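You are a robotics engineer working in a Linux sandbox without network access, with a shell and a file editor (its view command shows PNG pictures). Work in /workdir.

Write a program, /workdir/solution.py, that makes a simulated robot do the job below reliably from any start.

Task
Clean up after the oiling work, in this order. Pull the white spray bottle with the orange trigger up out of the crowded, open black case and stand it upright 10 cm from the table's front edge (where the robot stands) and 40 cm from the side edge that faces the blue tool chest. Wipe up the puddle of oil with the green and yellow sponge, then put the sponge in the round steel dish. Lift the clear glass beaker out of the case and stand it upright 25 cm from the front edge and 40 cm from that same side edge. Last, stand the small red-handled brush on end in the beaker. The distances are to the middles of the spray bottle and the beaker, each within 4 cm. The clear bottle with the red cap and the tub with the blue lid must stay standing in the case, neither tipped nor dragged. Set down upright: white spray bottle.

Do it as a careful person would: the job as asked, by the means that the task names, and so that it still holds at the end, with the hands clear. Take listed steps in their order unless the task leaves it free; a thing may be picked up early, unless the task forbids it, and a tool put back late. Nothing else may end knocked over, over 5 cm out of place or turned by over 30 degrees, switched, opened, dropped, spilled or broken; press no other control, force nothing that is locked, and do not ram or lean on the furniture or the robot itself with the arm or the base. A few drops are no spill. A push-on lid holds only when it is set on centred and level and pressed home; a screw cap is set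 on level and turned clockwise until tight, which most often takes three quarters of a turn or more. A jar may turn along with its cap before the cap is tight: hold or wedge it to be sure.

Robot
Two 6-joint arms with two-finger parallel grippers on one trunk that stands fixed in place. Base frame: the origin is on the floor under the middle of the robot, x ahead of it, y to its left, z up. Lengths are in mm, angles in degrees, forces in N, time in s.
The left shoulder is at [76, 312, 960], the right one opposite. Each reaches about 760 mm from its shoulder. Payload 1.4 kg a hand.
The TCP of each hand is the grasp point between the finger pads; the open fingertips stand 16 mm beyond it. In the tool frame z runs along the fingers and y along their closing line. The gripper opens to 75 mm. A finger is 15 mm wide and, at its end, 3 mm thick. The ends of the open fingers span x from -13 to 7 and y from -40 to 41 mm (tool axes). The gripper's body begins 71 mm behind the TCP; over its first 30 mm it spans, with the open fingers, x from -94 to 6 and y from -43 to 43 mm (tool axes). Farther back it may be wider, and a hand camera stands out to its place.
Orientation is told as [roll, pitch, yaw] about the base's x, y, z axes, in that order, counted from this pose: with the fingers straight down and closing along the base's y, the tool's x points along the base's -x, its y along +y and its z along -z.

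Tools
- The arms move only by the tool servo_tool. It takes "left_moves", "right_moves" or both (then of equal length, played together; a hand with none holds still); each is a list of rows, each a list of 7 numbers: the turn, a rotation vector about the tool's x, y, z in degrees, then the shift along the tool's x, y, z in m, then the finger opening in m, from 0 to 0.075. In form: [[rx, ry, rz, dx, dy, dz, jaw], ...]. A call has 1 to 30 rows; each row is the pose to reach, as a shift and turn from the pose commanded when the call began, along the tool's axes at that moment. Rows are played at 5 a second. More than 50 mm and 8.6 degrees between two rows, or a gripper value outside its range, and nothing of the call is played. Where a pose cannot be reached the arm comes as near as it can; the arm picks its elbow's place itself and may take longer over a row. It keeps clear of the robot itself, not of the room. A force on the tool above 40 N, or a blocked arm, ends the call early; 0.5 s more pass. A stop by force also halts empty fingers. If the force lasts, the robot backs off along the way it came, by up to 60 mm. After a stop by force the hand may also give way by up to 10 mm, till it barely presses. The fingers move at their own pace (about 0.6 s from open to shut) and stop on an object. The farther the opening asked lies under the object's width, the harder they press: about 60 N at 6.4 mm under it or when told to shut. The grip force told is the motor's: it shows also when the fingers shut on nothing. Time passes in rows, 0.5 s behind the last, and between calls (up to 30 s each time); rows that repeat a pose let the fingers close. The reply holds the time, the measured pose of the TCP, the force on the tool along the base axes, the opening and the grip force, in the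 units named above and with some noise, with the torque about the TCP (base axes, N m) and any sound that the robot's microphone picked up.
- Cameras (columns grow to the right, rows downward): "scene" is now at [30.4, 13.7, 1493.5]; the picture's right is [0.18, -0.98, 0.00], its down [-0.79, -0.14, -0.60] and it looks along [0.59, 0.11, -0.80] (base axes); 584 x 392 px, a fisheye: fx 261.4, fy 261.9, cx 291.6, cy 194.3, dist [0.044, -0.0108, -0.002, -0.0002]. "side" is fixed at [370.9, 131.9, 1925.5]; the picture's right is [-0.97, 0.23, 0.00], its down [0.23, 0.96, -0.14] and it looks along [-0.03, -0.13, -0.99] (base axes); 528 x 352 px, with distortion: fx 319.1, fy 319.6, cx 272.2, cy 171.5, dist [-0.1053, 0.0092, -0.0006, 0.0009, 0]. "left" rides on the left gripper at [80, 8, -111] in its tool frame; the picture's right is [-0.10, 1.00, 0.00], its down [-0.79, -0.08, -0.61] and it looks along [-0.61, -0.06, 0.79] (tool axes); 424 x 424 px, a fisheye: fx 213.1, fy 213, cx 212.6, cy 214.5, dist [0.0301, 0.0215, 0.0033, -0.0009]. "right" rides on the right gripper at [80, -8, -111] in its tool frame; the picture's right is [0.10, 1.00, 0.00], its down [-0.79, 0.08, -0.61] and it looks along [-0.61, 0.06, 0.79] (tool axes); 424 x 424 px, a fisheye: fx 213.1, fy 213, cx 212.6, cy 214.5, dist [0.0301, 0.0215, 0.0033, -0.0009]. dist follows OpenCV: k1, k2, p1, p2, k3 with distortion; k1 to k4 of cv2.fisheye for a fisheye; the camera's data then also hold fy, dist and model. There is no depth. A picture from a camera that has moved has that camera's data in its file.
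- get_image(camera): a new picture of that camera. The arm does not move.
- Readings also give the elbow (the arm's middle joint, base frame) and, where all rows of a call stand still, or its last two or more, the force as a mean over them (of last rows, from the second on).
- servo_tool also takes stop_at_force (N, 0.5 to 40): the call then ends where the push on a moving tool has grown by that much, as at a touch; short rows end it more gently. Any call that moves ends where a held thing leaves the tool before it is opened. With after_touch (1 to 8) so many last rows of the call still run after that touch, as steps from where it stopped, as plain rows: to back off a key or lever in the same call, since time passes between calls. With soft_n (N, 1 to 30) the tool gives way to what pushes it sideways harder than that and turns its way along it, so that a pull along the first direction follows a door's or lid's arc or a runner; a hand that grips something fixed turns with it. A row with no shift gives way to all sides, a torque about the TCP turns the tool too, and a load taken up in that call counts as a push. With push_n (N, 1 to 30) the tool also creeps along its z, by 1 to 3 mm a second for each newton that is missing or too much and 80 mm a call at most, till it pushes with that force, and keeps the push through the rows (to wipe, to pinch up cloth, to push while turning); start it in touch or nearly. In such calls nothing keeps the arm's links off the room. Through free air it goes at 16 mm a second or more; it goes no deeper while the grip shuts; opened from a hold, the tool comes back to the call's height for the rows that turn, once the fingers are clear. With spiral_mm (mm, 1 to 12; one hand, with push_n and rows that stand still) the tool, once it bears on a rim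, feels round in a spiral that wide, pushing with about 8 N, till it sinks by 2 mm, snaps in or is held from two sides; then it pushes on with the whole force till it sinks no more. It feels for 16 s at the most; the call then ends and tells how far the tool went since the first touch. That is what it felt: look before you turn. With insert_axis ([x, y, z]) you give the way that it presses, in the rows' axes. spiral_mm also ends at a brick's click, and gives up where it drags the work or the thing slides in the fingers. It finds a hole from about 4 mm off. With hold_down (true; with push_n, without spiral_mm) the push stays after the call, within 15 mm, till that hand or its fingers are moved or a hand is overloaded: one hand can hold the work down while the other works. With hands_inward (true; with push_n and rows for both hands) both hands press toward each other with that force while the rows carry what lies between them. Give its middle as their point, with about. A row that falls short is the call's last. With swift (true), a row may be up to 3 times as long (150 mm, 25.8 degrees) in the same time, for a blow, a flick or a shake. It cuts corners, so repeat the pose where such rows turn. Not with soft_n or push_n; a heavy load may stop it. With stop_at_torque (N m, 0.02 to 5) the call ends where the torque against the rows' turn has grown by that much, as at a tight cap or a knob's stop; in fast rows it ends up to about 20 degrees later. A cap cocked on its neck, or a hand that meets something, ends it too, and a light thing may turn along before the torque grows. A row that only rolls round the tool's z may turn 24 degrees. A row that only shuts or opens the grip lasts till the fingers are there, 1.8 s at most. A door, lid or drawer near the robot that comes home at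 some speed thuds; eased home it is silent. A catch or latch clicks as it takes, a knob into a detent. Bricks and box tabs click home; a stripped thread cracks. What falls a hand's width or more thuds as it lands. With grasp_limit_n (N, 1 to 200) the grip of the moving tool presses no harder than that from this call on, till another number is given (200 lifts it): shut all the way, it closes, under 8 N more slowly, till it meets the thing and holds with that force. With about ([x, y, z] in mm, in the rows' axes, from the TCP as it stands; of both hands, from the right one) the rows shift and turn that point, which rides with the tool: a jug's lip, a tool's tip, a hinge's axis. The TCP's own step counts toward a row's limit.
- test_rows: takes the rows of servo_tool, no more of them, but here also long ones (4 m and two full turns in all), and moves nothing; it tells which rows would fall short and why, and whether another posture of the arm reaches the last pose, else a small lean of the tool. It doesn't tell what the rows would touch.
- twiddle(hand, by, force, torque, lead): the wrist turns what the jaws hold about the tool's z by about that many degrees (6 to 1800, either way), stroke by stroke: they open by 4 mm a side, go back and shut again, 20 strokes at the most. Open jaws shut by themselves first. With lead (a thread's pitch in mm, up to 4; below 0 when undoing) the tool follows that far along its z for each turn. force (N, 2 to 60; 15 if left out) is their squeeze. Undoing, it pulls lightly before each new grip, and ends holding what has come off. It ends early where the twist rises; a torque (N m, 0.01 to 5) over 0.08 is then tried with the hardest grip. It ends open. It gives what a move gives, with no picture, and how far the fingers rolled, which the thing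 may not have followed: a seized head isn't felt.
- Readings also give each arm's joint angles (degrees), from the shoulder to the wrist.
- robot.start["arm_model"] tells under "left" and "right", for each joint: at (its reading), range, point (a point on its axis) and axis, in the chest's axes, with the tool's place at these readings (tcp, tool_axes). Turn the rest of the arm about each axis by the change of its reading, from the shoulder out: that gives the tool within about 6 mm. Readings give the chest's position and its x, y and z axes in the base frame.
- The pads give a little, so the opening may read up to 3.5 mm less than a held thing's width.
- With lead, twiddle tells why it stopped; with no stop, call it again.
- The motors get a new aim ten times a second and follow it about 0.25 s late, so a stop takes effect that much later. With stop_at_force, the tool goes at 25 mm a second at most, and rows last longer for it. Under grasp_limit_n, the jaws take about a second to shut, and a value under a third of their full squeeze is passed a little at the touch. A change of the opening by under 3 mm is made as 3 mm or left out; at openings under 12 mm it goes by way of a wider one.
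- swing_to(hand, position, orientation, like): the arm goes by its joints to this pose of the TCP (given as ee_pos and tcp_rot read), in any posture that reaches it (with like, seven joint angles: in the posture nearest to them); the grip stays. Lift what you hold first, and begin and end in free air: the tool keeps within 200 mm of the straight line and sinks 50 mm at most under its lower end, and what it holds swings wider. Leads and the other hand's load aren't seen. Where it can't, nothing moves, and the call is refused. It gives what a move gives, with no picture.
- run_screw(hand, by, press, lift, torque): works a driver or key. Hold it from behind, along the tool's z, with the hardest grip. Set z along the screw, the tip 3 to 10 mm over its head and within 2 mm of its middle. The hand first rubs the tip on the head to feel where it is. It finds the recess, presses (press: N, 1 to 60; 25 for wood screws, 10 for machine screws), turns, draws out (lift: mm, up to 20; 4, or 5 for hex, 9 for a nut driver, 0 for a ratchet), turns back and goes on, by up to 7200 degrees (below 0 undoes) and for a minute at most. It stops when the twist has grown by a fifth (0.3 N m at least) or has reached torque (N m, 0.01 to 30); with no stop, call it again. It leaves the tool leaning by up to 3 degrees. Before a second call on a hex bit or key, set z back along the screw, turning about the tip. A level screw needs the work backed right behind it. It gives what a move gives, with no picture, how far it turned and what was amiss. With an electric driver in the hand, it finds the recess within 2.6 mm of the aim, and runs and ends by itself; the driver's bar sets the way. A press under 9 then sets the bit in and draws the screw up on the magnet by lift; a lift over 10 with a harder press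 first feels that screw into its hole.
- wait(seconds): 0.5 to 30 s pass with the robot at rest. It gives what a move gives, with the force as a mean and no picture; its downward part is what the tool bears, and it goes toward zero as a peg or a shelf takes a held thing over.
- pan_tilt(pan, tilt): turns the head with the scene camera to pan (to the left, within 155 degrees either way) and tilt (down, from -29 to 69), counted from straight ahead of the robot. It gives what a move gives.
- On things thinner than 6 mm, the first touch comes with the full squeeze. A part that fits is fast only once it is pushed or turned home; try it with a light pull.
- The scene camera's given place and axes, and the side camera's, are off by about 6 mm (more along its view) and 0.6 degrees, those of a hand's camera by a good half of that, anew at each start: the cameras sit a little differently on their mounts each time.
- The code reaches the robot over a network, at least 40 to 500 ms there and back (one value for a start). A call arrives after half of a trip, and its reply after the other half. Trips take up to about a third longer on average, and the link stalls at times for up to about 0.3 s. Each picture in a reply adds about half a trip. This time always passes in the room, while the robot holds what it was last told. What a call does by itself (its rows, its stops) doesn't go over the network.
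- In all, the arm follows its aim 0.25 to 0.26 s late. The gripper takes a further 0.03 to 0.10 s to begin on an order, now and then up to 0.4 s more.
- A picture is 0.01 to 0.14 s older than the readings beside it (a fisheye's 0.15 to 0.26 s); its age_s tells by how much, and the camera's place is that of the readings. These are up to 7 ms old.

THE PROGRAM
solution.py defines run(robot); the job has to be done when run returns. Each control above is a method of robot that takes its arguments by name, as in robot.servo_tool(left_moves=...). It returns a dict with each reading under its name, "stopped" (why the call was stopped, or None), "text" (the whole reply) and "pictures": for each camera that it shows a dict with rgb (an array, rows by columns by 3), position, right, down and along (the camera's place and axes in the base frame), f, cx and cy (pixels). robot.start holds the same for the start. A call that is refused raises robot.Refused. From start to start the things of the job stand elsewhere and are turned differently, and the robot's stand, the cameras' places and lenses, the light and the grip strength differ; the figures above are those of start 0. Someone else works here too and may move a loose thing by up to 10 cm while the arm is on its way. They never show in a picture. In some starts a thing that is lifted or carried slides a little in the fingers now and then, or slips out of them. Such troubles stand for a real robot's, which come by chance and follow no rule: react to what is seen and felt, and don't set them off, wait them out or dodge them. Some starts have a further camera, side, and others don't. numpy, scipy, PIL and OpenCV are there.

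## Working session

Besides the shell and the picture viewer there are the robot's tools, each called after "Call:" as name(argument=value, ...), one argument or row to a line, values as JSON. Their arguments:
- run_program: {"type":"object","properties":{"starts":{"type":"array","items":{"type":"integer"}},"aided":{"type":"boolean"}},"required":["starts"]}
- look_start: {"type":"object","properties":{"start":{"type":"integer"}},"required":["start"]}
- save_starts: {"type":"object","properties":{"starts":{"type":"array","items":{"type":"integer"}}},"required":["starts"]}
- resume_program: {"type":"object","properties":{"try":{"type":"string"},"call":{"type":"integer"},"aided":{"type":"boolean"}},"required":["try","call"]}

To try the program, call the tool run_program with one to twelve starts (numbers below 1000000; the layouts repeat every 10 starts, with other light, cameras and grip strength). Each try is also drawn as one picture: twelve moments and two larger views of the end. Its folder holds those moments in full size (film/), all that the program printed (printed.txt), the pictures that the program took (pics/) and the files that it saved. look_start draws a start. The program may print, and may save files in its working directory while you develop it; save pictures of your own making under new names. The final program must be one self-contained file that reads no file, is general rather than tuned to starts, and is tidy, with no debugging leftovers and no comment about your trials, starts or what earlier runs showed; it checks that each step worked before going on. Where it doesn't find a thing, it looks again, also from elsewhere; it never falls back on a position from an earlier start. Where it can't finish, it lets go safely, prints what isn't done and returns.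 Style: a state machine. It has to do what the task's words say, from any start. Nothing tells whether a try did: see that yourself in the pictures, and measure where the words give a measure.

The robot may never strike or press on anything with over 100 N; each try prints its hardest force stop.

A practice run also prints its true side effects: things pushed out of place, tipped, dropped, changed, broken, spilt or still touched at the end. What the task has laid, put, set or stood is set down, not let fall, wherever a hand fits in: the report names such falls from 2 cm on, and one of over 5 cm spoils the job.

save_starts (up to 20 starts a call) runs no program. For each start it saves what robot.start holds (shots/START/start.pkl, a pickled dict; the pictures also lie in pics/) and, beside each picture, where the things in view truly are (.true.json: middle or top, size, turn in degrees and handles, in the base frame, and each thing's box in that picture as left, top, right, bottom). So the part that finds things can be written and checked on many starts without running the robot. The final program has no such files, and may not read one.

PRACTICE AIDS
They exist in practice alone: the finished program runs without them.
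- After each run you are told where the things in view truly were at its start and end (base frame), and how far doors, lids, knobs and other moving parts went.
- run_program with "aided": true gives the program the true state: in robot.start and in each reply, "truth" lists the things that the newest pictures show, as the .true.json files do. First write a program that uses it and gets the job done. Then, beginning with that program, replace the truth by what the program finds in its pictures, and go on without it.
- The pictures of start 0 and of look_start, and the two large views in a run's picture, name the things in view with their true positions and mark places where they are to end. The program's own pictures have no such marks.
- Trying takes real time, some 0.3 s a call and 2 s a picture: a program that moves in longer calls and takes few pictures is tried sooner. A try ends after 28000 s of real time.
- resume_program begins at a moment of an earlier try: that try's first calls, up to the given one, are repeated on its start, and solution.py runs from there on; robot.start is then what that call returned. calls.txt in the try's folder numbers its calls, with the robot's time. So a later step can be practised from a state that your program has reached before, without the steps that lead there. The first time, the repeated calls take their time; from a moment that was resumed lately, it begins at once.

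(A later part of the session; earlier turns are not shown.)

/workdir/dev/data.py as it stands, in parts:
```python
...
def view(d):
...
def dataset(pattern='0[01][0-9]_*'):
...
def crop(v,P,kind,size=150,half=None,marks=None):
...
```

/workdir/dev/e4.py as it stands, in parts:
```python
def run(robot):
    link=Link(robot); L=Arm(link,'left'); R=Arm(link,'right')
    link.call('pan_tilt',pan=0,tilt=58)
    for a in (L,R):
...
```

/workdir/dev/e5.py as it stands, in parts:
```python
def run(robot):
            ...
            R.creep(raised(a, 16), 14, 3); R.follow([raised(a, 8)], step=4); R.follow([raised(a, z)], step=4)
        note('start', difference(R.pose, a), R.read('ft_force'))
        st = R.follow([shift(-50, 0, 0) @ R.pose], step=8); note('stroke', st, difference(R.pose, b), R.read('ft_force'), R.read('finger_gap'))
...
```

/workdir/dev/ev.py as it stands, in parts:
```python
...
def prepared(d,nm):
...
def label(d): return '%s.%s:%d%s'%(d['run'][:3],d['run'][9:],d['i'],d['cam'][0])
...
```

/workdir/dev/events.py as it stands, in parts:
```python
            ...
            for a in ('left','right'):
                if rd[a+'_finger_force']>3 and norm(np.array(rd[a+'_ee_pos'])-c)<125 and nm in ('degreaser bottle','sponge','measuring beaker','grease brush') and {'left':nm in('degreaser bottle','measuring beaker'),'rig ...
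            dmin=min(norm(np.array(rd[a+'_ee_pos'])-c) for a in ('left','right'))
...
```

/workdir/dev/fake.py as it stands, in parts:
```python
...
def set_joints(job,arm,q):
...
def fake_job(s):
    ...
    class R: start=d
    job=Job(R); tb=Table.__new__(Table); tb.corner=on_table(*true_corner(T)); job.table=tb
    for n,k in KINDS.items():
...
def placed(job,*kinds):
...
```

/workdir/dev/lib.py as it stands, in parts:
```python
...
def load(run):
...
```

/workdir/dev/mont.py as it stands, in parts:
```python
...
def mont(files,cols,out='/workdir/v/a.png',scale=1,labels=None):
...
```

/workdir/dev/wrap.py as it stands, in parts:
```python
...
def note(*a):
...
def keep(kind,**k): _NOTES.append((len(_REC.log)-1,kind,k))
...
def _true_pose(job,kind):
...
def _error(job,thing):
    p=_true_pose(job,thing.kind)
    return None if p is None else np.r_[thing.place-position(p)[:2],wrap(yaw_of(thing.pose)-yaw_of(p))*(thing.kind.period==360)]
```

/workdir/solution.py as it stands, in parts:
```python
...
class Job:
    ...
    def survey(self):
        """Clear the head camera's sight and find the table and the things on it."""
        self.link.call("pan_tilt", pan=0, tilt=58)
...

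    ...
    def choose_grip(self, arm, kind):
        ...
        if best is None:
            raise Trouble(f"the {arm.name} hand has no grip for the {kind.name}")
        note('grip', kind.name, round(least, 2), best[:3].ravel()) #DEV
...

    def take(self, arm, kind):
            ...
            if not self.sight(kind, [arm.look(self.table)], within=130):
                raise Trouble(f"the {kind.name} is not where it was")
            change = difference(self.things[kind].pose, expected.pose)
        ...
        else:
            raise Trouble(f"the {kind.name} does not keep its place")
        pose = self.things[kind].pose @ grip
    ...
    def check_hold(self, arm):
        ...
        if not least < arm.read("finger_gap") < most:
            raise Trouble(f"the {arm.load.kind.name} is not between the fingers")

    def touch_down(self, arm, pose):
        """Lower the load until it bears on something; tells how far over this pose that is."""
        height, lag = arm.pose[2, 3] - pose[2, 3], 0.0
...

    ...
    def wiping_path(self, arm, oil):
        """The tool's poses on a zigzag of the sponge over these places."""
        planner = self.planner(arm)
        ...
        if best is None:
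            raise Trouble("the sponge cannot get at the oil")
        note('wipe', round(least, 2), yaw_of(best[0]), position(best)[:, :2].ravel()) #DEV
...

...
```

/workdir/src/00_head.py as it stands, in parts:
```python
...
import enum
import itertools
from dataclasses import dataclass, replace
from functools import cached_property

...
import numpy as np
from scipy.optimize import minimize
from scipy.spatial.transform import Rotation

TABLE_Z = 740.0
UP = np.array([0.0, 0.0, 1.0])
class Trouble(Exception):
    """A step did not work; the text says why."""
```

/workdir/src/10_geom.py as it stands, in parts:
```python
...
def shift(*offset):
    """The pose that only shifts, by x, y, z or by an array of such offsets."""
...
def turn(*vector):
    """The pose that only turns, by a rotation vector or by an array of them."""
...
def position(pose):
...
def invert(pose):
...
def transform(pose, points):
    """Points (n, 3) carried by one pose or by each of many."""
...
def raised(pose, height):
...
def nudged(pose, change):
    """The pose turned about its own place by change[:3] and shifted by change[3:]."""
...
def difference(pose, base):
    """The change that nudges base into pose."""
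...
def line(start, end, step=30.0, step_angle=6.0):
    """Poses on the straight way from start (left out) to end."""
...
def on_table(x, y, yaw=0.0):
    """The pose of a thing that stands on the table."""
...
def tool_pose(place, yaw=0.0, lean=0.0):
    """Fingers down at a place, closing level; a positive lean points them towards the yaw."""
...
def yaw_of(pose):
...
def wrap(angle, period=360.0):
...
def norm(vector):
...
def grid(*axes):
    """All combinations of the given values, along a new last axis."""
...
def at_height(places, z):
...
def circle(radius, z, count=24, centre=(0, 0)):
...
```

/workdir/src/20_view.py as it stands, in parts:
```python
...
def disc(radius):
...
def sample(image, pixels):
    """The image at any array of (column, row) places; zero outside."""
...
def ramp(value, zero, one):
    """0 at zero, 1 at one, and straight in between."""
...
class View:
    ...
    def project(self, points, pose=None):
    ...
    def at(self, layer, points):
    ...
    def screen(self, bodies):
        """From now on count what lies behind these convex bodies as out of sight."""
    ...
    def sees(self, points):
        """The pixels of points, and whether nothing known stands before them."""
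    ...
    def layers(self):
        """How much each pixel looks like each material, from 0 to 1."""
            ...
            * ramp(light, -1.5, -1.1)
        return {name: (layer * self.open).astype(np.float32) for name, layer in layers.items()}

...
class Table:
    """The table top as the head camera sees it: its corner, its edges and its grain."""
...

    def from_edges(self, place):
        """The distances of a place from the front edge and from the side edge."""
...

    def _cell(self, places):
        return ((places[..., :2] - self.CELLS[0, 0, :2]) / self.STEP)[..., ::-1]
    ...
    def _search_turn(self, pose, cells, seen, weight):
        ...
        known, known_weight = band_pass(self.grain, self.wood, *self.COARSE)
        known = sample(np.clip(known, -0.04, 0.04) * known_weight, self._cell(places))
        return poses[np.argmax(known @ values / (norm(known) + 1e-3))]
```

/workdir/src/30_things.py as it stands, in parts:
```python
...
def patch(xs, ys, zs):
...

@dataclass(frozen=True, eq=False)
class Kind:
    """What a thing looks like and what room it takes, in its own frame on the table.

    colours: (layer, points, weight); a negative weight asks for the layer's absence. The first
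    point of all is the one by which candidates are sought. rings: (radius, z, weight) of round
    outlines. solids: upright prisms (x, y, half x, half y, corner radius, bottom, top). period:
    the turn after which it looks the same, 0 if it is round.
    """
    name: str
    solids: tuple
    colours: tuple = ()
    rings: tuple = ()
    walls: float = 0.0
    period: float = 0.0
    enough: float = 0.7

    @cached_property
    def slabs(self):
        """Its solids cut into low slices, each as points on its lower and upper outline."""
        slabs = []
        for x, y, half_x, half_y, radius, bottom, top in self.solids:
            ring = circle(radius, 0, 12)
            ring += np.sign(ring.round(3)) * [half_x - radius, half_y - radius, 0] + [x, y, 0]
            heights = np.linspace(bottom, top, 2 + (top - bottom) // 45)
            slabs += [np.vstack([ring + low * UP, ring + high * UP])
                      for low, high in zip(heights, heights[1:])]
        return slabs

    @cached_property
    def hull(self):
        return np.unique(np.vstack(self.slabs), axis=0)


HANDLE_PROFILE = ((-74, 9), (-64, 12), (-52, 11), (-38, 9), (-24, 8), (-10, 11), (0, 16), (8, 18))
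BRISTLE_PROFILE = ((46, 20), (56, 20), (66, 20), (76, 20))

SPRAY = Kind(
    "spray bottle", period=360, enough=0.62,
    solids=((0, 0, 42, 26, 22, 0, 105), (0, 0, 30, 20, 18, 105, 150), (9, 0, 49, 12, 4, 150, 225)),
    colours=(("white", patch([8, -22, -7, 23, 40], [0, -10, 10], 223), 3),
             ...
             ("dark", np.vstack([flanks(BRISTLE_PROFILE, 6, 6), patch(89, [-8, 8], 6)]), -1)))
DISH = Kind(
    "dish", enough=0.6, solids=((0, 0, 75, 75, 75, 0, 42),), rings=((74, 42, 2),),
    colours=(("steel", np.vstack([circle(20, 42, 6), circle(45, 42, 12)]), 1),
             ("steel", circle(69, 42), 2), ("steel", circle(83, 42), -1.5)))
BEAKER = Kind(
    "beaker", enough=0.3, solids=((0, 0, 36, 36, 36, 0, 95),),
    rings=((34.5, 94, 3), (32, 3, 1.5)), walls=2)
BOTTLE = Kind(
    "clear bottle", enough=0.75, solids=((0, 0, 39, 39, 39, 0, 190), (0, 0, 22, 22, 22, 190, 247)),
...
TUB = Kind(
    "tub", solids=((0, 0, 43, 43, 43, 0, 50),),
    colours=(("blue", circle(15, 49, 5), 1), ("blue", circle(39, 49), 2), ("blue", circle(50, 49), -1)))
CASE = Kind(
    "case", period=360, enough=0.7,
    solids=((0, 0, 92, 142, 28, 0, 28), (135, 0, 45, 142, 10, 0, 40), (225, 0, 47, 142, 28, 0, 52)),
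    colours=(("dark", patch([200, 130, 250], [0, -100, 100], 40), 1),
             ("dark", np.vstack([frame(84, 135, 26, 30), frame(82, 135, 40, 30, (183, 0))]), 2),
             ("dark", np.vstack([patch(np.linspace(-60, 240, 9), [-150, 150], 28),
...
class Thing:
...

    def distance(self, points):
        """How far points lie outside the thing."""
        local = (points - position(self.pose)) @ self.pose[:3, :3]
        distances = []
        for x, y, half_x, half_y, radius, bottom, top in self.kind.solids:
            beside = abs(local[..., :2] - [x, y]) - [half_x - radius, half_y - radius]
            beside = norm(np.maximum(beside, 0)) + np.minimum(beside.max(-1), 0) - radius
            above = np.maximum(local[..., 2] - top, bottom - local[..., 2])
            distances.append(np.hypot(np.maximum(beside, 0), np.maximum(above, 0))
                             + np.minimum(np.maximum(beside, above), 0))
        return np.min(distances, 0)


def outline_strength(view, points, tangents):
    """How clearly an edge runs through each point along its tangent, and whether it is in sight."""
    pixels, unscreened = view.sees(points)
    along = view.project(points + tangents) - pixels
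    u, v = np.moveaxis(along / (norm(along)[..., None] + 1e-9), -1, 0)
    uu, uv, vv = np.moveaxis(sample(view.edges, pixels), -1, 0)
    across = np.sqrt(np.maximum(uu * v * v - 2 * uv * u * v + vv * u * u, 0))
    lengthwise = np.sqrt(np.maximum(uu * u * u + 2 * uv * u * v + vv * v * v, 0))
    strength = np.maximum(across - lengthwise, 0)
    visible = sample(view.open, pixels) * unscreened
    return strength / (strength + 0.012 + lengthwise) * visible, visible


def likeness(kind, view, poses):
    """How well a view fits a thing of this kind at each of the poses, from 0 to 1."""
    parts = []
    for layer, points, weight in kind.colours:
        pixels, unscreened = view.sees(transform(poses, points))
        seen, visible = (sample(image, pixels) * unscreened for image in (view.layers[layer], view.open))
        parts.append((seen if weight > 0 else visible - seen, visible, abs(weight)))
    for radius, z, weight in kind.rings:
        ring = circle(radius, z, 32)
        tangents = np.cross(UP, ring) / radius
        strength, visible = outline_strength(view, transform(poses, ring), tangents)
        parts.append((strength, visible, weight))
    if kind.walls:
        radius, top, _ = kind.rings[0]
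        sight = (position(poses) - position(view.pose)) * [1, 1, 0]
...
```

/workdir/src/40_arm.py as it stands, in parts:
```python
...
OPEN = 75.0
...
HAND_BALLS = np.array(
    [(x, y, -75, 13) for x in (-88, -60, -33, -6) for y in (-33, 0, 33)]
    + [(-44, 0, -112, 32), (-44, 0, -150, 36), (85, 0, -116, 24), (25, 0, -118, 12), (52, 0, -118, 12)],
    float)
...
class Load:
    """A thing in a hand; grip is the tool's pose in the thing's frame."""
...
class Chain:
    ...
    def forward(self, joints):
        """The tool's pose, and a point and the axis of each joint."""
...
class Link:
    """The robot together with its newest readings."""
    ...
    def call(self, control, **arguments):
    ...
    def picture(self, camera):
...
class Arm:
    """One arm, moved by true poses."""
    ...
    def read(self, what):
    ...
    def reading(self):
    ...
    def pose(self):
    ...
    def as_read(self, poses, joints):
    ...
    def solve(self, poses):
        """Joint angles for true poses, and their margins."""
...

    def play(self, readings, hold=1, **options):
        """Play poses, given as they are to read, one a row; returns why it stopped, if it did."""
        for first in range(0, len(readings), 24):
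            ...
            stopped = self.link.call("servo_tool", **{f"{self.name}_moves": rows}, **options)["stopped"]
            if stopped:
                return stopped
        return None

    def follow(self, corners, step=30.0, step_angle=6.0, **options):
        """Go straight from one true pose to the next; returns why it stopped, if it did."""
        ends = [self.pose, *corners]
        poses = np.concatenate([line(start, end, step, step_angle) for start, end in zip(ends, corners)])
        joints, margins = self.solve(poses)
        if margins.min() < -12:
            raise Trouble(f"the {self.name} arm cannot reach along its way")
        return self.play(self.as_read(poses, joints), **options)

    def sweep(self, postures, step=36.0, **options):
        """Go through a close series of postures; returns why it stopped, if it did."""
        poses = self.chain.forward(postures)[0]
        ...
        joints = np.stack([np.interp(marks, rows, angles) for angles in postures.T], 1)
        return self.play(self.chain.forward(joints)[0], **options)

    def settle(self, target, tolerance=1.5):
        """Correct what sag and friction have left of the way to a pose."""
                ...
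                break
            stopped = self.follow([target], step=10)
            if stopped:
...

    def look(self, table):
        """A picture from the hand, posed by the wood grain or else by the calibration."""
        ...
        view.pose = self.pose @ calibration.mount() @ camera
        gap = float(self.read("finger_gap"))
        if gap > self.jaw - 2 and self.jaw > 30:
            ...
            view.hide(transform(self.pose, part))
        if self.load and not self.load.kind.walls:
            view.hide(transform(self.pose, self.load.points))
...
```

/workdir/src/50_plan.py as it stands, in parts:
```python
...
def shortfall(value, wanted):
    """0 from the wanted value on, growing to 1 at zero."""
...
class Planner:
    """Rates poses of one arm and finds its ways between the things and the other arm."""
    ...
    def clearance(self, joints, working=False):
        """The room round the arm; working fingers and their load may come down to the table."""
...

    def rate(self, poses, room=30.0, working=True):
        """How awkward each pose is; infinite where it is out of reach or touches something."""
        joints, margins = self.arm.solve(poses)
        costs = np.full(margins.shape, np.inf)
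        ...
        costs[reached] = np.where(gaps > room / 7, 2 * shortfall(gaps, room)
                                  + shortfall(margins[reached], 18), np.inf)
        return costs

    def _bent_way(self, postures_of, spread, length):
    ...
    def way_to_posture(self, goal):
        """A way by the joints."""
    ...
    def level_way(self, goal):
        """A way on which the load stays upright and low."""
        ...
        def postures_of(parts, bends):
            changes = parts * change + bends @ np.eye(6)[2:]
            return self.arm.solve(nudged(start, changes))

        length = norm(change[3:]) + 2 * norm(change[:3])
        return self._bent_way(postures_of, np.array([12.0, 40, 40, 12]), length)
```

```bash
cd /workdir && python3 - <<'E'
p='src/20_view.py'; s=open(p).read()
s=s.replace('''        return {name: (layer * self.open)''','''        around = cv2.medianBlur(np.clip(60 * light + 200, 0, 255).astype(np.uint8), 11)
        layers["gleam"] = ramp(light - (around - 200.0) / 60, 0.03, 0.3)
        return {name: (layer * self.open)''')
open(p,'w').write(s)
p='src/30_things.py'; s=open(p).read()
a=s.index('@dataclass(frozen=True, eq=False)\nclass Kind'); b=s.index('HANDLE_PROFILE = ')
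s=s[:a]+'''@dataclass(frozen=True, eq=False)
class Kind:
    """What a thing looks like and what room it takes, in its own frame on the table.

    solids: upright prisms (x, y, half x, half y, corner radius, bottom, top).
    colours: (layer, points, weight); a negative weight asks for the layer's absence. The first
        point of all is the one by which candidates are sought.
    rings: (radius, z, weight) of round outlines; faint: the least contrast that counts on them.
    aura: (layer, weight) for a layer that is to be absent just outside its silhouette.
    glass: whether it is clear, and known by the gleam of its walls.
    period: the turn after which it looks the same, 0 if it is round.
    enough: the likeness from which on it counts as seen.
    """
    name: str
    solids: tuple
    colours: tuple = ()
    rings: tuple = ()
    faint: float = 0.04
    aura: tuple = ()
    glass: bool = False
    period: float = 0.0
    enough: float = 0.7

    def _outlines(self, margin=0):
        """For each solid, points round it at each of several heights."""
        for x, y, half_x, half_y, radius, bottom, top in self.solids:
            ring = circle(radius + margin, 0, 12)
            ring += np.sign(ring.round(3)) * [half_x - radius, half_y - radius, 0] + [x, y, 0]
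            yield ring + np.linspace(bottom, top, 2 + (top - bottom) // 45)[:, None, None] * UP

    @cached_property
    def slabs(self):
        return [np.vstack(pair) for rings in self._outlines() for pair in zip(rings, rings[1:])]

    @cached_property
    def hull(self):
        return np.vstack([np.vstack(rings) for rings in self._outlines()])

    @cached_property
    def surroundings(self):
        points = np.vstack([np.vstack(rings) for rings in self._outlines(7)])
        return points[self.distance(points) > 5]

    def distance(self, points):
        """How far points in its frame lie outside it."""
        distances = []
        for x, y, half_x, half_y, radius, bottom, top in self.solids:
            beside = abs(points[..., :2] - [x, y]) - [half_x - radius, half_y - radius]
            beside = norm(np.maximum(beside, 0)) + np.minimum(beside.max(-1), 0) - radius
            above = np.maximum(points[..., 2] - top, bottom - points[..., 2])
            distances.append(np.hypot(np.maximum(beside, 0), np.maximum(above, 0))
                             + np.minimum(np.maximum(beside, above), 0))
        return np.min(distances, 0)


'''+s[b:]
a=s.index('    def distance(self, points):\n        """How far points lie outside the thing'); 
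s=s[:a]+'''    def distance(self, points):
        return self.kind.distance((points - position(self.pose)) @ self.pose[:3, :3])


def colour_cue(view, layer, points, wanted=True):
    """How far each point shows a layer, or its absence, and how far it is in sight."""
    pixels, unscreened = view.sees(points)
    seen, visible = (sample(image, pixels) * unscreened for image in (view.layers[layer], view.open))
    return seen if wanted else visible - seen, visible


def edge_cue(view, points, tangents, faint):
    """How clearly an edge runs through each point along its tangent, and how far it is in sight."""
    pixels, unscreened = view.sees(points)
    along = view.project(points + tangents) - pixels
    u, v = np.moveaxis(along / (norm(along)[..., None] + 1e-9), -1, 0)
    uu, uv, vv = np.moveaxis(sample(view.edges, pixels), -1, 0)
    across = np.sqrt(np.maximum(uu * v * v - 2 * uv * u * v + vv * u * u, 0))
    lengthwise = np.sqrt(np.maximum(uu * u * u + 2 * uv * u * v + vv * v * v, 0))
    strength = np.maximum(across - lengthwise, 0)
    visible = sample(view.open, pixels) * unscreened
    return strength / (strength + faint + lengthwise) * visible, visible


def wall_points(view, poses, radius, top):
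    """Points on both flanks of upright cylinders, as a view has them."""
    sight = (position(poses) - position(view.pose)) * [1, 1, 0]
    sine = np.minimum(radius / norm(sight), 1)[:, None]
    sight /= norm(sight)[:, None]
    beside = np.cross(UP, sight) * np.sqrt(1 - sine ** 2)
    feet = position(poses)[:, None] + radius * np.stack([beside - sight * sine, -beside - sight * sine], 1)
    return (feet[:, :, None] + np.linspace(10, top - 8, 8)[:, None] * UP).reshape(len(poses), -1, 3)


def aura_cue(kind, view, poses, layer):
    """How far a layer is absent at those points round a thing whose sight lines pass it by."""
    points = kind.surroundings
    rays = points - transform(invert(poses), position(view.pose)[None])
    lines = points[:, None] + rays[:, :, None] / norm(rays)[..., None, None] \\
        * np.arange(-200, 120, 25)[:, None]
    beside = kind.distance(lines).min(-1) > 5
    share = beside / np.maximum(beside.mean(-1, keepdims=True), 0.05)
    seen, visible = colour_cue(view, layer, transform(poses, points), wanted=False)
    return seen * share, visible * share


def likeness(kind, view, poses, thorough=True):
    """How well a view fits a thing of this kind at each of the poses, from 0 to 1."""
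    cues = [(abs(weight), *colour_cue(view, layer, transform(poses, points), weight > 0))
            for layer, points, weight in kind.colours]
    for radius, z, weight in kind.rings:
        ring = circle(radius, z, 32)
        cues.append((weight, *edge_cue(view, transform(poses, ring), np.cross(UP, ring) / radius,
                                       kind.faint)))
    if kind.glass:
        radius, top, _ = kind.rings[0]
        cues.append((2, *edge_cue(view, wall_points(view, poses, radius - 1, top), UP, kind.faint)))
        cues.append((2, *colour_cue(view, "gleam", wall_points(view, poses, radius - 2, top))))
    if kind.aura and thorough:
        cues.append((kind.aura[1], *aura_cue(kind, view, poses, kind.aura[0])))
    unknown = 0.72 * kind.enough
    return np.average([seen.mean(-1) + unknown * (1 - visible.mean(-1)) for _, seen, visible in cues],
                      0, [weight for weight, *_ in cues])


def climb(rate, state, moves):
    """The best state near a first one, by ever finer moves, and its rating."""
    for step in (3, 3, 3, 1.5, 1.5, 0.7, 0.7, 0.35):
        ratings = rate(state + step * moves)
        state = state + step * moves[ratings.argmax()]
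    return state, ratings.max()


def locate(kind, views, places, floor=0.0):
    """The thing of this kind that fits the views best at one of the places, however poorly."""
    def rate(states, thorough=True):
        poses = raised(on_table(*states.T), floor)
        return np.mean([likeness(kind, view, poses, thorough) for view in views], 0)

    if kind.colours and not kind.rings:
        layer, points, _ = kind.colours[0]
        spots = at_height(places, TABLE_Z + floor + points[0, 2])
        hints = np.max([view.at(view.layers[layer], spots) for view in views], 0)
        places = places[np.argsort(-hints)[:max(40, (hints > 0.5).sum())]]
        places = places[::max(1, len(places) * int(max(1, kind.period / 10)) // 30000)]
    yaws = np.arange(0, kind.period or 1, 10)
    states = np.hstack([np.repeat(places, len(yaws), 0), np.tile(yaws, len(places))[:, None]])
    if kind.period:
        states[:, :2] -= transform(turn(states[:, 2:] * UP), points[:1])[:, 0, :2]
    scores = np.concatenate([rate(part, False) for part in np.array_split(states, 1 + len(states) // 4000)])
    states = states[np.argsort(-scores)[:400]]
    scores = rate(states)
    moves = grid([0, -1, 1], [0, -1, 1], [0, -1, 1] if kind.period else [0]).reshape(-1, 3)
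    found = []
    for _ in range(3):
        first = states[scores.argmax()]
        scores[(norm(states[:, :2] - first[:2]) < 15) & (abs(wrap(states[:, 2] - first[2])) < 30)] = -1
        state, score = climb(rate, first, moves)
        found.append(Thing(kind, raised(on_table(*state), floor), score))
    return max(found, key=lambda thing: thing.score)
'''
s=s.replace('''    "spray bottle", period=360, enough=0.62,''','''    "spray bottle", period=360, enough=0.7, aura=("white", 6),''')
a=s.index('DISH = Kind('); b=s.index('BOTTLE = Kind(')
s=s[:a]+'''DISH = Kind(
    "dish", enough=0.58, solids=((0, 0, 75, 75, 75, 0, 42),), rings=((74, 42, 3), (62, 14, 2.5)),
    colours=(("steel", circle(30, 42, 12), 1.5), ("steel", circle(68, 42), 1),
             ("wood", circle(68, 42), -1), ("steel", circle(81, 42), -2)))
BEAKER = Kind(
    "beaker", enough=0.41, glass=True, faint=0.012, solids=((0, 0, 36, 36, 36, 0, 95),),
    rings=((34.5, 94, 3.5), (32, 3, 3)))
'''+s[b:]
open(p,'w').write(s)
E
sed -i 's/self.load.kind.walls/self.load.kind.glass/' src/40_arm.py
cd dev; export OMP_NUM_THREADS=1 OPENBLAS_NUM_THREADS=1; time python3 ev.py 'measuring beaker'; time python3 ev.py 'parts dish'; time python3 ev.py 'degreaser bottle'
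```

```text
scene case 49 / 56 score [39. 41. 46. 51.] rival [34. 36. 39. 41.] err [-0.6 -4.8  0. ] [2.2 2.7 0. ]
    bad | 009.3:6s 0.39 v0.7 [ 15 -61   0] | 009.3:7s 0.39 v0.7 [  8 -64   0] | 009.3:104s 0.40 v0.7 [ 15 -61   0] | 011.17:16s 0.39 v0.8 [-60 -36   0] | 011.3:6s 0.39 v0.7 [ 15 -61   0] | 011.3:7s 0.39 v0.7 [  8 -64   0] | 011.9:16s 0.32 v1.0 [-22 -16   0]
scene wood 6 / 9 score [32. 32. 33. 33.] rival [31. 31. 32. 32.] err [ 2.7 -6.3  0. ] [3.4 1.2 0. ]
    bad | 010.0:203s 0.31 v0.6 [-17  15   0] | 010.1:217s 0.32 v0.7 [50 47  0] | 011.2:209s 0.31 v0.7 [-106   39    0]
hand case 49 / 49 score [43. 47. 54. 62.] rival [30. 37. 40. 44.] err [-0.5 -3.6  0. ] [1.9 2.6 0. ]
    bad
hand wood 21 / 22 score [32. 35. 43. 48.] rival [29. 33. 37. 40.] err [-2.8 -2.8  0. ] [2.1 2.5 0. ]
    bad | 010.0:200r 0.32 v0.9 [-29 -51   0]
scene wood 68 / 71 score [40. 56. 67. 72.] rival [47. 50. 55. 57.] err [-0.5 -2.   0. ] [3.2 3.  0. ]
    bad | 008.0:36s 0.46 v1.0 [ 65 126   0] | 008.0:52s 0.48 v1.0 [ 73 124   0] | 011.8:168s 0.44 v0.8 [-37  -9   0]
hand wood 55 / 56 score [49. 52. 62. 68.] rival [43. 46. 50. 52.] err [-0.9 -1.1  0. ] [1.8 1.7 0. ]
    bad | 010.1:189r 0.51 v0.6 [ 17 -43   0]
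scene case 35 / 37 score [76. 82. 85. 87.] rival [73. 74. 76. 76.] err [ 0.2 -5.8 -2.6] [2.7 3.4 6.4]
    bad | 011.17:16s 0.76 v1.0 [144  39  70] | 011.9:16s 0.75 v1.0 [ 15  61 -77]
scene wood 34 / 34 score [80. 83. 87. 90.] rival [66. 71. 75. 75.] err [-0.9 -3.   2.8] [1.4 2.2 2.4]
    bad
hand case 42 / 48 score [84. 87. 91. 95.] rival [71. 75. 85. 86.] err [-0.7 -1.3  0. ] [3.  3.9 3.3]
    bad | 010.1:15l 0.88 v1.0 [ -2 -10 -20] | 010.7:16l 0.86 v1.0 [-15 -26 120] | 011.17:15l 0.85 v1.0 [ -4 -14  -4] | 011.5:16l 0.86 v1.0 [-13 -24 122] | 011.6:15l 0.88 v1.0 [ -9 -14 -13] | 011.9:15l 0.87 v0.9 [ -8 -16  -8]
hand wood 27 / 58 score [70. 81. 87. 95.] rival [67. 76. 81. 84.] err [ 0.6 -1.  -1.4] [1.2 4.6 3.6]
    bad | 007.0:57l 0.71 v0.8 [ -9  11 -10] | 007.0:60l 0.78 v1.0 [113  65  59] | 007.0:96l 0.76 v0.9 [ -33 -104   -2] | 010.0:54r 0.76 v0.8 [ 14  -2 119] | 010.0:122l 0.77 v0.9 [ 73 -13 -11] | 010.0:155r 0.76 v1.0 [ -17   70 -176] | 010.1:56r 0.68 v0.6 [114  93 103] | 010.1:59r 0.72 v0.9 [59 24 64] | 010.1:150l 0.76 v0.6 [ 34 -45 -54]
real	0m18.811s
user	0m33.957s
sys	0m0.686s

real	0m19.952s
user	0m36.229s
sys	0m0.543s

real	1m55.179s
user	3m34.993s
sys	0m3.021s
```

```bash
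cd /workdir/dev && cat > t_e.py <<'E'
from ev import *
nm=sys.argv[1]; kind=KINDS[nm]; D={label(d):d for d in dataset()}; ims=[]; lab=[]
for l in sys.argv[3:]:
    d=D[l]; v,o=prepared(d,nm); P=d['states'][nm][0]; ims.append(crop(v,P,kind,230,marks=transform(P,np.vstack([c[1] for c in kind.colours[:4]])))); lab.append(l+' %.2f'%likeness(kind,v,P[None])[0])
    L=v.layers; v.rgb=np.dstack([L[n] for n in sys.argv[2].split(',')])*255; ims.append(crop(v,P,kind,230)); lab.append('')
mont(ims,8,labels=lab)
E
python3 t_e.py 'degreaser bottle' orange,white,grey 007.0:57l 007.0:60l 007.0:96l 010.0:54r 010.0:122l 010.0:155r 010.1:15l 010.7:16l 011.17:15l 011.6:15l 011.2:44l 011.2:17l
```

```text
(no output)
```

View /workdir/v/a.png

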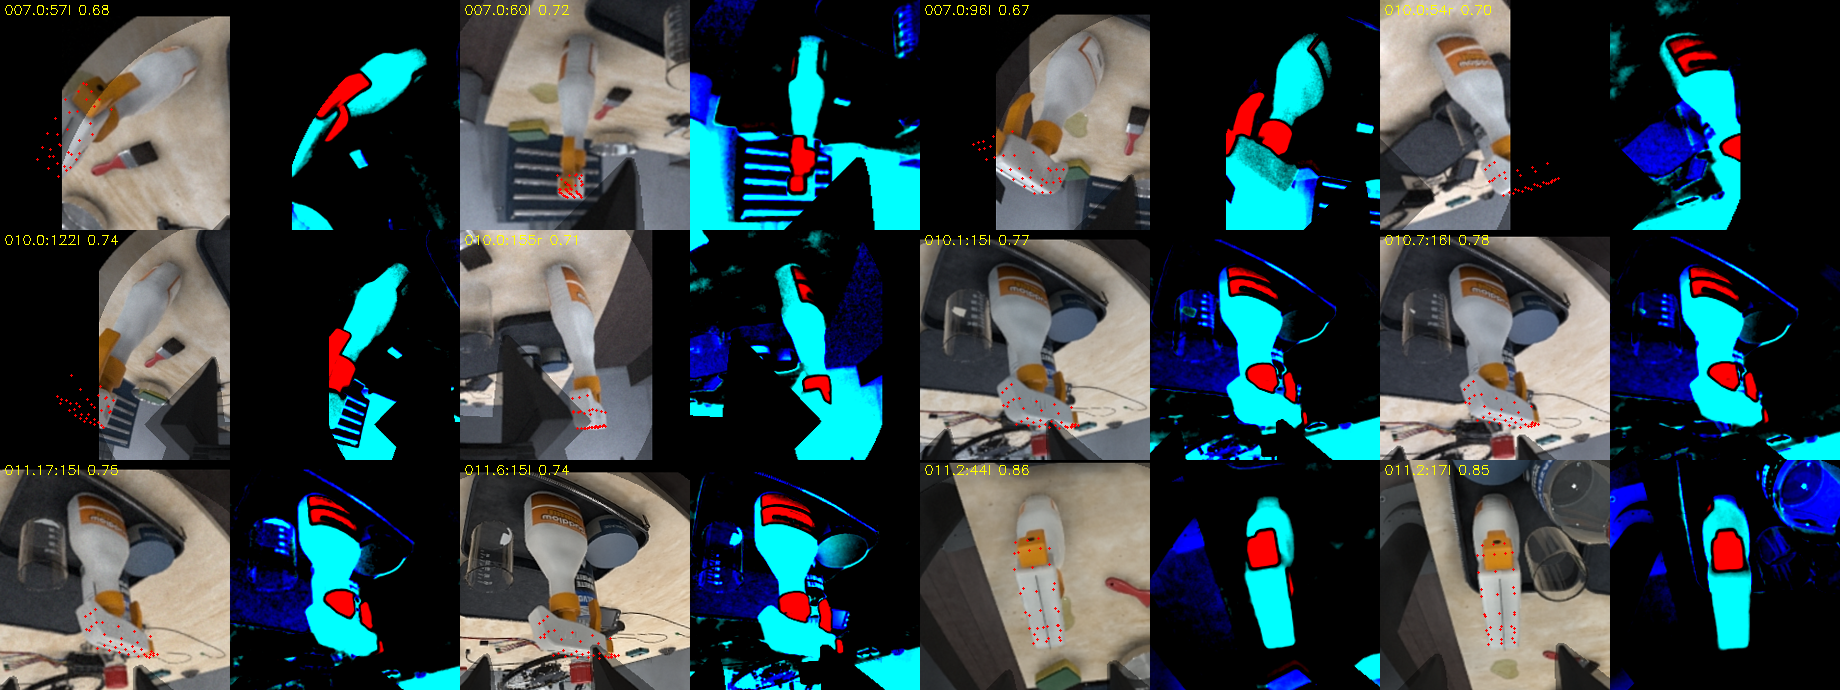

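```bash
cd /workdir && python3 - <<'E'
p='src/00_head.py'; s=open(p).read()
s=s.replace("from scipy.optimize import minimize\n","").replace("import itertools\n","import itertools\nfrom collections import Counter\n")
open(p,'w').write(s)

p='src/30_things.py'; s=open(p).read()
s=s.replace('"beaker", enough=0.41','"beaker", enough=0.39')
s=s.replace('''BOTTLE = Kind(''','''UPRIGHT_BRUSH = Kind("brush on end", solids=((0, 0, 30, 30, 30, 0, 172),))
BOTTLE = Kind(''')
open(p,'w').write(s)

p='src/20_view.py'; s=open(p).read()
s=s.replace("def _cell(self, places):","def cell(self, places):").replace("self._cell(","self.cell(")
a=s.index('    def from_edges'); b=s.index('    def cell(')
s=s[:a]+s[b:]
open(p,'w').write(s)

p='src/40_arm.py'; s=open(p).read()
s=s.replace('''    def play(self, readings''','''    def eased(self, pose, height):
        """A pose, leaned outwards about a point this far below it until the wrist can take it."""
        pivot = position(pose) - height * UP
        axis = transform(turn(self.chain.azimuth(pivot) * UP), [[0, -1, 0]])[0]
        poses = shift(pivot) @ turn(np.arange(0, 16, 1.5)[:, None] * axis) @ shift(-pivot) @ pose
        return poses[np.minimum(self.solve(poses)[1], 4).argmax()]

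    def play(self, readings''')
s=s.replace('''    def play(self, readings, hold=1, **options):
        """Play poses, given as they are to read, one a row; returns why it stopped, if it did."""''','''    def play(self, readings, hold=1, **options):
        """Play poses, given as they are to read, one a row."""''')
s=s.replace('''            if stopped:
                return stopped
        return None

    def follow(self, corners, step=30.0, step_angle=6.0, **options):
        """Go straight from one true pose to the next; returns why it stopped, if it did."""
        ends = [self.pose, *corners]
        poses = np.concatenate([line(start, end, step, step_angle) for start, end in zip(ends, corners)])
''','''            if stopped:
                raise Trouble(f"a move of the {self.name} arm was stopped: {stopped}")

    def follow(self, target, step=30.0):
        """Go straight to a true pose."""
        poses = line(self.pose, target, step)
''')
s=s.replace("return self.play(self.as_read(poses, joints), **options)","self.play(self.as_read(poses, joints))")
s=s.replace('''step=36.0, **options):
        """Go through a close series of postures; returns why it stopped, if it did."""''','''step=36.0):
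        """Go through a close series of postures."""''')
s=s.replace("return self.play(self.chain.forward(joints)[0], **options)","self.play(self.chain.forward(joints)[0])")
a=s.index("            stopped = self.follow([target], step=10)"); b=s.index("    def look(self")
s=s[:a]+'''            self.follow(target, step=10)

    def creep(self, target, step=14.0, tolerance=1.5):
        """Go straight to a pose in short calls, each making up for what the last one missed."""
        for pose in line(self.pose, target, step):
            self.follow(pose, step=8)
        self.settle(target, tolerance)

    def set_jaw(self, jaw, **options):
        self.jaw = jaw
        self.play(self.reading[None], hold=4, **options)

'''+s[b:]
open(p,'w').write(s)

p='src/50_plan.py'; s=open(p).read()
s=s.replace('''    def rate(self, poses, room=30.0, working=True):
        """How awkward each pose is; infinite where it is out of reach or touches something."""
''','''    def rate(self, poses, room=30.0, working=True, near=None):
        """How awkward each pose is; infinite where it is out of reach or touches something.

        With near, a posture, it also counts how far the joints have to turn from there.
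        """
''')
s=s.replace('''shortfall(margins[reached], 18), np.inf)
        return costs
''','''shortfall(margins[reached], 18), np.inf)
        return costs if near is None else costs + (norm(joints - near) / 150) ** 2
''')
s=s.replace('''            changes = parts * change + bends @ np.eye(6)[2:]
            return self.arm.solve(nudged(start, changes))''','''            return self.arm.solve(nudged(start, parts * change + bends))''')
s=s.replace("np.array([12.0, 40, 40, 12])","np.array([2.0, 2, 12, 40, 40, 8])")
open(p,'w').write(s)
E
cat > src/55_bench.py <<'E'
# ------------------------------------------------------------------ the bench

SPOTS = {SPRAY: (100, 400), BEAKER: (250, 400)}
CONTAINERS = {SPONGE: DISH, BRUSH: BEAKER}
FLOORS = {CASE: 3.0, DISH: 14.0}
OPAQUE = (SPRAY, BOTTLE, TUB, SPONGE)
SHARING = ({SPONGE, DISH}, {BRUSH, BEAKER}, {UPRIGHT_BRUSH, BEAKER})


class Bench:
    """What is known of the table: the things on it, the puddle and the bare wood."""

    def __init__(self, views):
        self.table = Table(views)
        keep('table', corner=self.table.corner) #DEV
        self.things = {}
        for kind in (CASE, BOTTLE, SPRAY, TUB, SPONGE, BRUSH, DISH):
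            self.sight(kind, views)
        if CASE not in self.things:
            raise Trouble("the case is not in sight")
        oil = cv2.morphologyEx(self.oil_in(views), cv2.MORPH_OPEN, disc(3))
        count, labels, stats, _ = cv2.connectedComponentsWithStats(oil)
        if count < 2:
            raise Trouble("the puddle is not in sight")
        self.puddle = cv2.dilate((labels == 1 + stats[1:, 4].argmax()).astype(np.uint8), disc(2))
        bare = self.table.wood | (cv2.dilate(self.puddle, disc(4)) > 0)
        for kind in {SPONGE, BRUSH} & set(self.things):
            bare |= self.things[kind].distance(self.table.CELLS + 5 * UP) < 22
        bare &= self.table.inside > 0
        self.room = cv2.distanceTransform(bare.astype(np.uint8), cv2.DIST_L2, 5) * self.table.STEP

    def floor(self, kind, place):
        """How far over the table a thing stands at a place."""
        for holder, height in FLOORS.items():
            if holder is not kind and holder in self.things:
                if self.things[holder].distance(at_height(place, TABLE_Z + 26)) < -1:
                    return height
        return 0.0

    def _screen(self, views, kind=None):
        bodies = [transform(thing.pose, slab) for thing in self.things.values()
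                  if thing.kind in OPAQUE and thing.kind is not kind for slab in thing.kind.slabs]
        for view in views:
            view.screen(bodies)

    def sight(self, kind, views, around=None, within=130.0):
        """Locate a thing, anywhere or around a place; tells whether it was found."""
        known, places = self.things.get(kind), self.table.places
        if around is not None:
            places = places[norm(places - around) < within]
        for other in self.things.values():
            if CASE not in (kind, other.kind) and other is not known and {kind, other.kind} not in SHARING:
                places = places[other.distance(at_height(places, TABLE_Z + 8)) > 12]
        if not len(places):
            return False
        self._screen(views, kind)
        floor = 0.0 if around is None else self.floor(kind, around)
        thing = locate(kind, views, places, floor)
        if self.floor(kind, thing.place) != floor:
            nearest = places[np.argsort(norm(places - thing.place))[:180]]
            thing = locate(kind, views, nearest, self.floor(kind, thing.place))
        note('sight', kind.name, round(thing.score, 2), thing.place, yaw_of(thing.pose).round(), 'err', _error(self, thing)) #DEV
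        expected = known is not None and norm(thing.place - known.place) < 12
        if thing.score < kind.enough * (0.8 if expected else 1.0):
            return False
        if known and kind.period == 180 and abs(wrap(yaw_of(thing.pose) - yaw_of(known.pose))) > 90:
            thing = replace(thing, pose=thing.pose @ turn(0, 0, 180))
        self.things[kind] = thing
        return True

    def refresh(self, kind, views):
        """Locate a thing near where it was; tells whether it was found."""
        return kind in self.things and self.sight(kind, views, self.things[kind].place)

    def oil_in(self, views):
        """The cells of the table that show oil."""
        cells = self.table.CELLS
        self._screen(views)
        oil = np.mean([colour_cue(view, "yellow", cells)[0] for view in views], 0) > 0.2
        oil &= (self.table.inside > 5) & (cells[..., 0] < 750)
        for thing in self.things.values():
            oil &= thing.distance(cells + 5 * UP) > 12
        return oil.astype(np.uint8)

    def oil_left(self, view):
        """The places in and round the puddle that still show oil; None if it is partly hidden."""
        cells = self.table.CELLS
        left = cells[(self.oil_in([view]) & cv2.dilate(self.puddle, disc(6))) > 0]
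        note('oil', len(left), colour_cue(view, "yellow", cells[self.puddle > 0])[1].mean()) #DEV
        if len(left) >= 5:
            return left
        return left[:0] if colour_cue(view, "yellow", cells[self.puddle > 0])[1].mean() > 0.9 else None

    def target(self, kind):
        """The place where a thing belongs."""
        return self.table.spot(*SPOTS[kind]) if kind in SPOTS else self.things[CONTAINERS[kind]].place

    def in_place(self, kind):
        """Whether the spray bottle, the beaker or the sponge was last seen where it belongs."""
        return kind in self.things and norm(self.things[kind].place - self.target(kind)) < 26

    def brush_stands(self, views):
        """Whether all views show the red handle at the same places in the beaker's mouth."""
        points = patch(np.arange(-32, 33, 4), np.arange(-32, 33, 4), np.arange(98, 130, 4))
        points = transform(self.things[BEAKER].pose, points[norm(points[:, :2]) < 33])
        red = np.min([view.at(view.layers["red"], points) for view in views], 0) > 0.4
        note('brush stands', red.sum()) #DEV
        return red.sum() >= 8

    def goals(self, kind):
        """The poses in which a thing may be set down where it belongs, with a cost for each."""
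        if kind is BRUSH:
            tilts, height = (-12, 0, 12), 4
            stance = turn(0, 90, 0) @ shift(-83, 0, -6)
        elif kind is SPONGE:
            tilts, height, stance = (-16, -8, 0, 8, 16), 12, np.eye(4)
        else:
            tilts, height, stance = (0,), 0, np.eye(4)
        yaws, tilts = grid(np.arange(0, 360, 15), tilts).reshape(-1, 2).T
        feet = raised(on_table(*self.target(kind), yaws), height)
        return feet @ turn(tilts[:, None] * [0, 1, 0]) @ stance, abs(tilts) / 24

    def free_poses(self, kind, around):
        """Poses near a place in which a thing would rest on bare wood, with a cost for each."""
        offsets = np.arange(-180, 181, 30)
        x, y, yaws = grid(offsets, offsets, np.arange(0, 360, 20)).reshape(-1, 3).T
        poses = on_table(around[0] + x, around[1] + y, yaws)
        points = transform(poses, kind.hull)
        room = [sample(self.room, self.table.cell(points))]
        room += [thing.distance(points) - 10 for thing in self.things.values()]
        room = np.min(room, (0, -1))
        costs = 2 * shortfall(room, 35) + (np.hypot(x, y) / 250) ** 2
        best = np.argsort(np.where(room > 8, costs, np.inf))[:min(160, (room > 8).sum())]
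        return poses[best], costs[best]


E
cat > src/60_job.py <<'E'
# ------------------------------------------------------------------ handling

@dataclass(frozen=True, eq=False)
class Handling:
    """How a kind of thing is taken and set down.

    grips: the tool's poses in the thing's frame, with a cost for each. jaw: the opening before
    and after. widths: between which openings it is held. hover, lift, drop: how high the hand
    is before it grasps, after it has grasped, and before it sets the thing where it belongs.
    """
    grips: np.ndarray
    costs: np.ndarray
    jaw: float
    force: float
    widths: tuple
    hover: float
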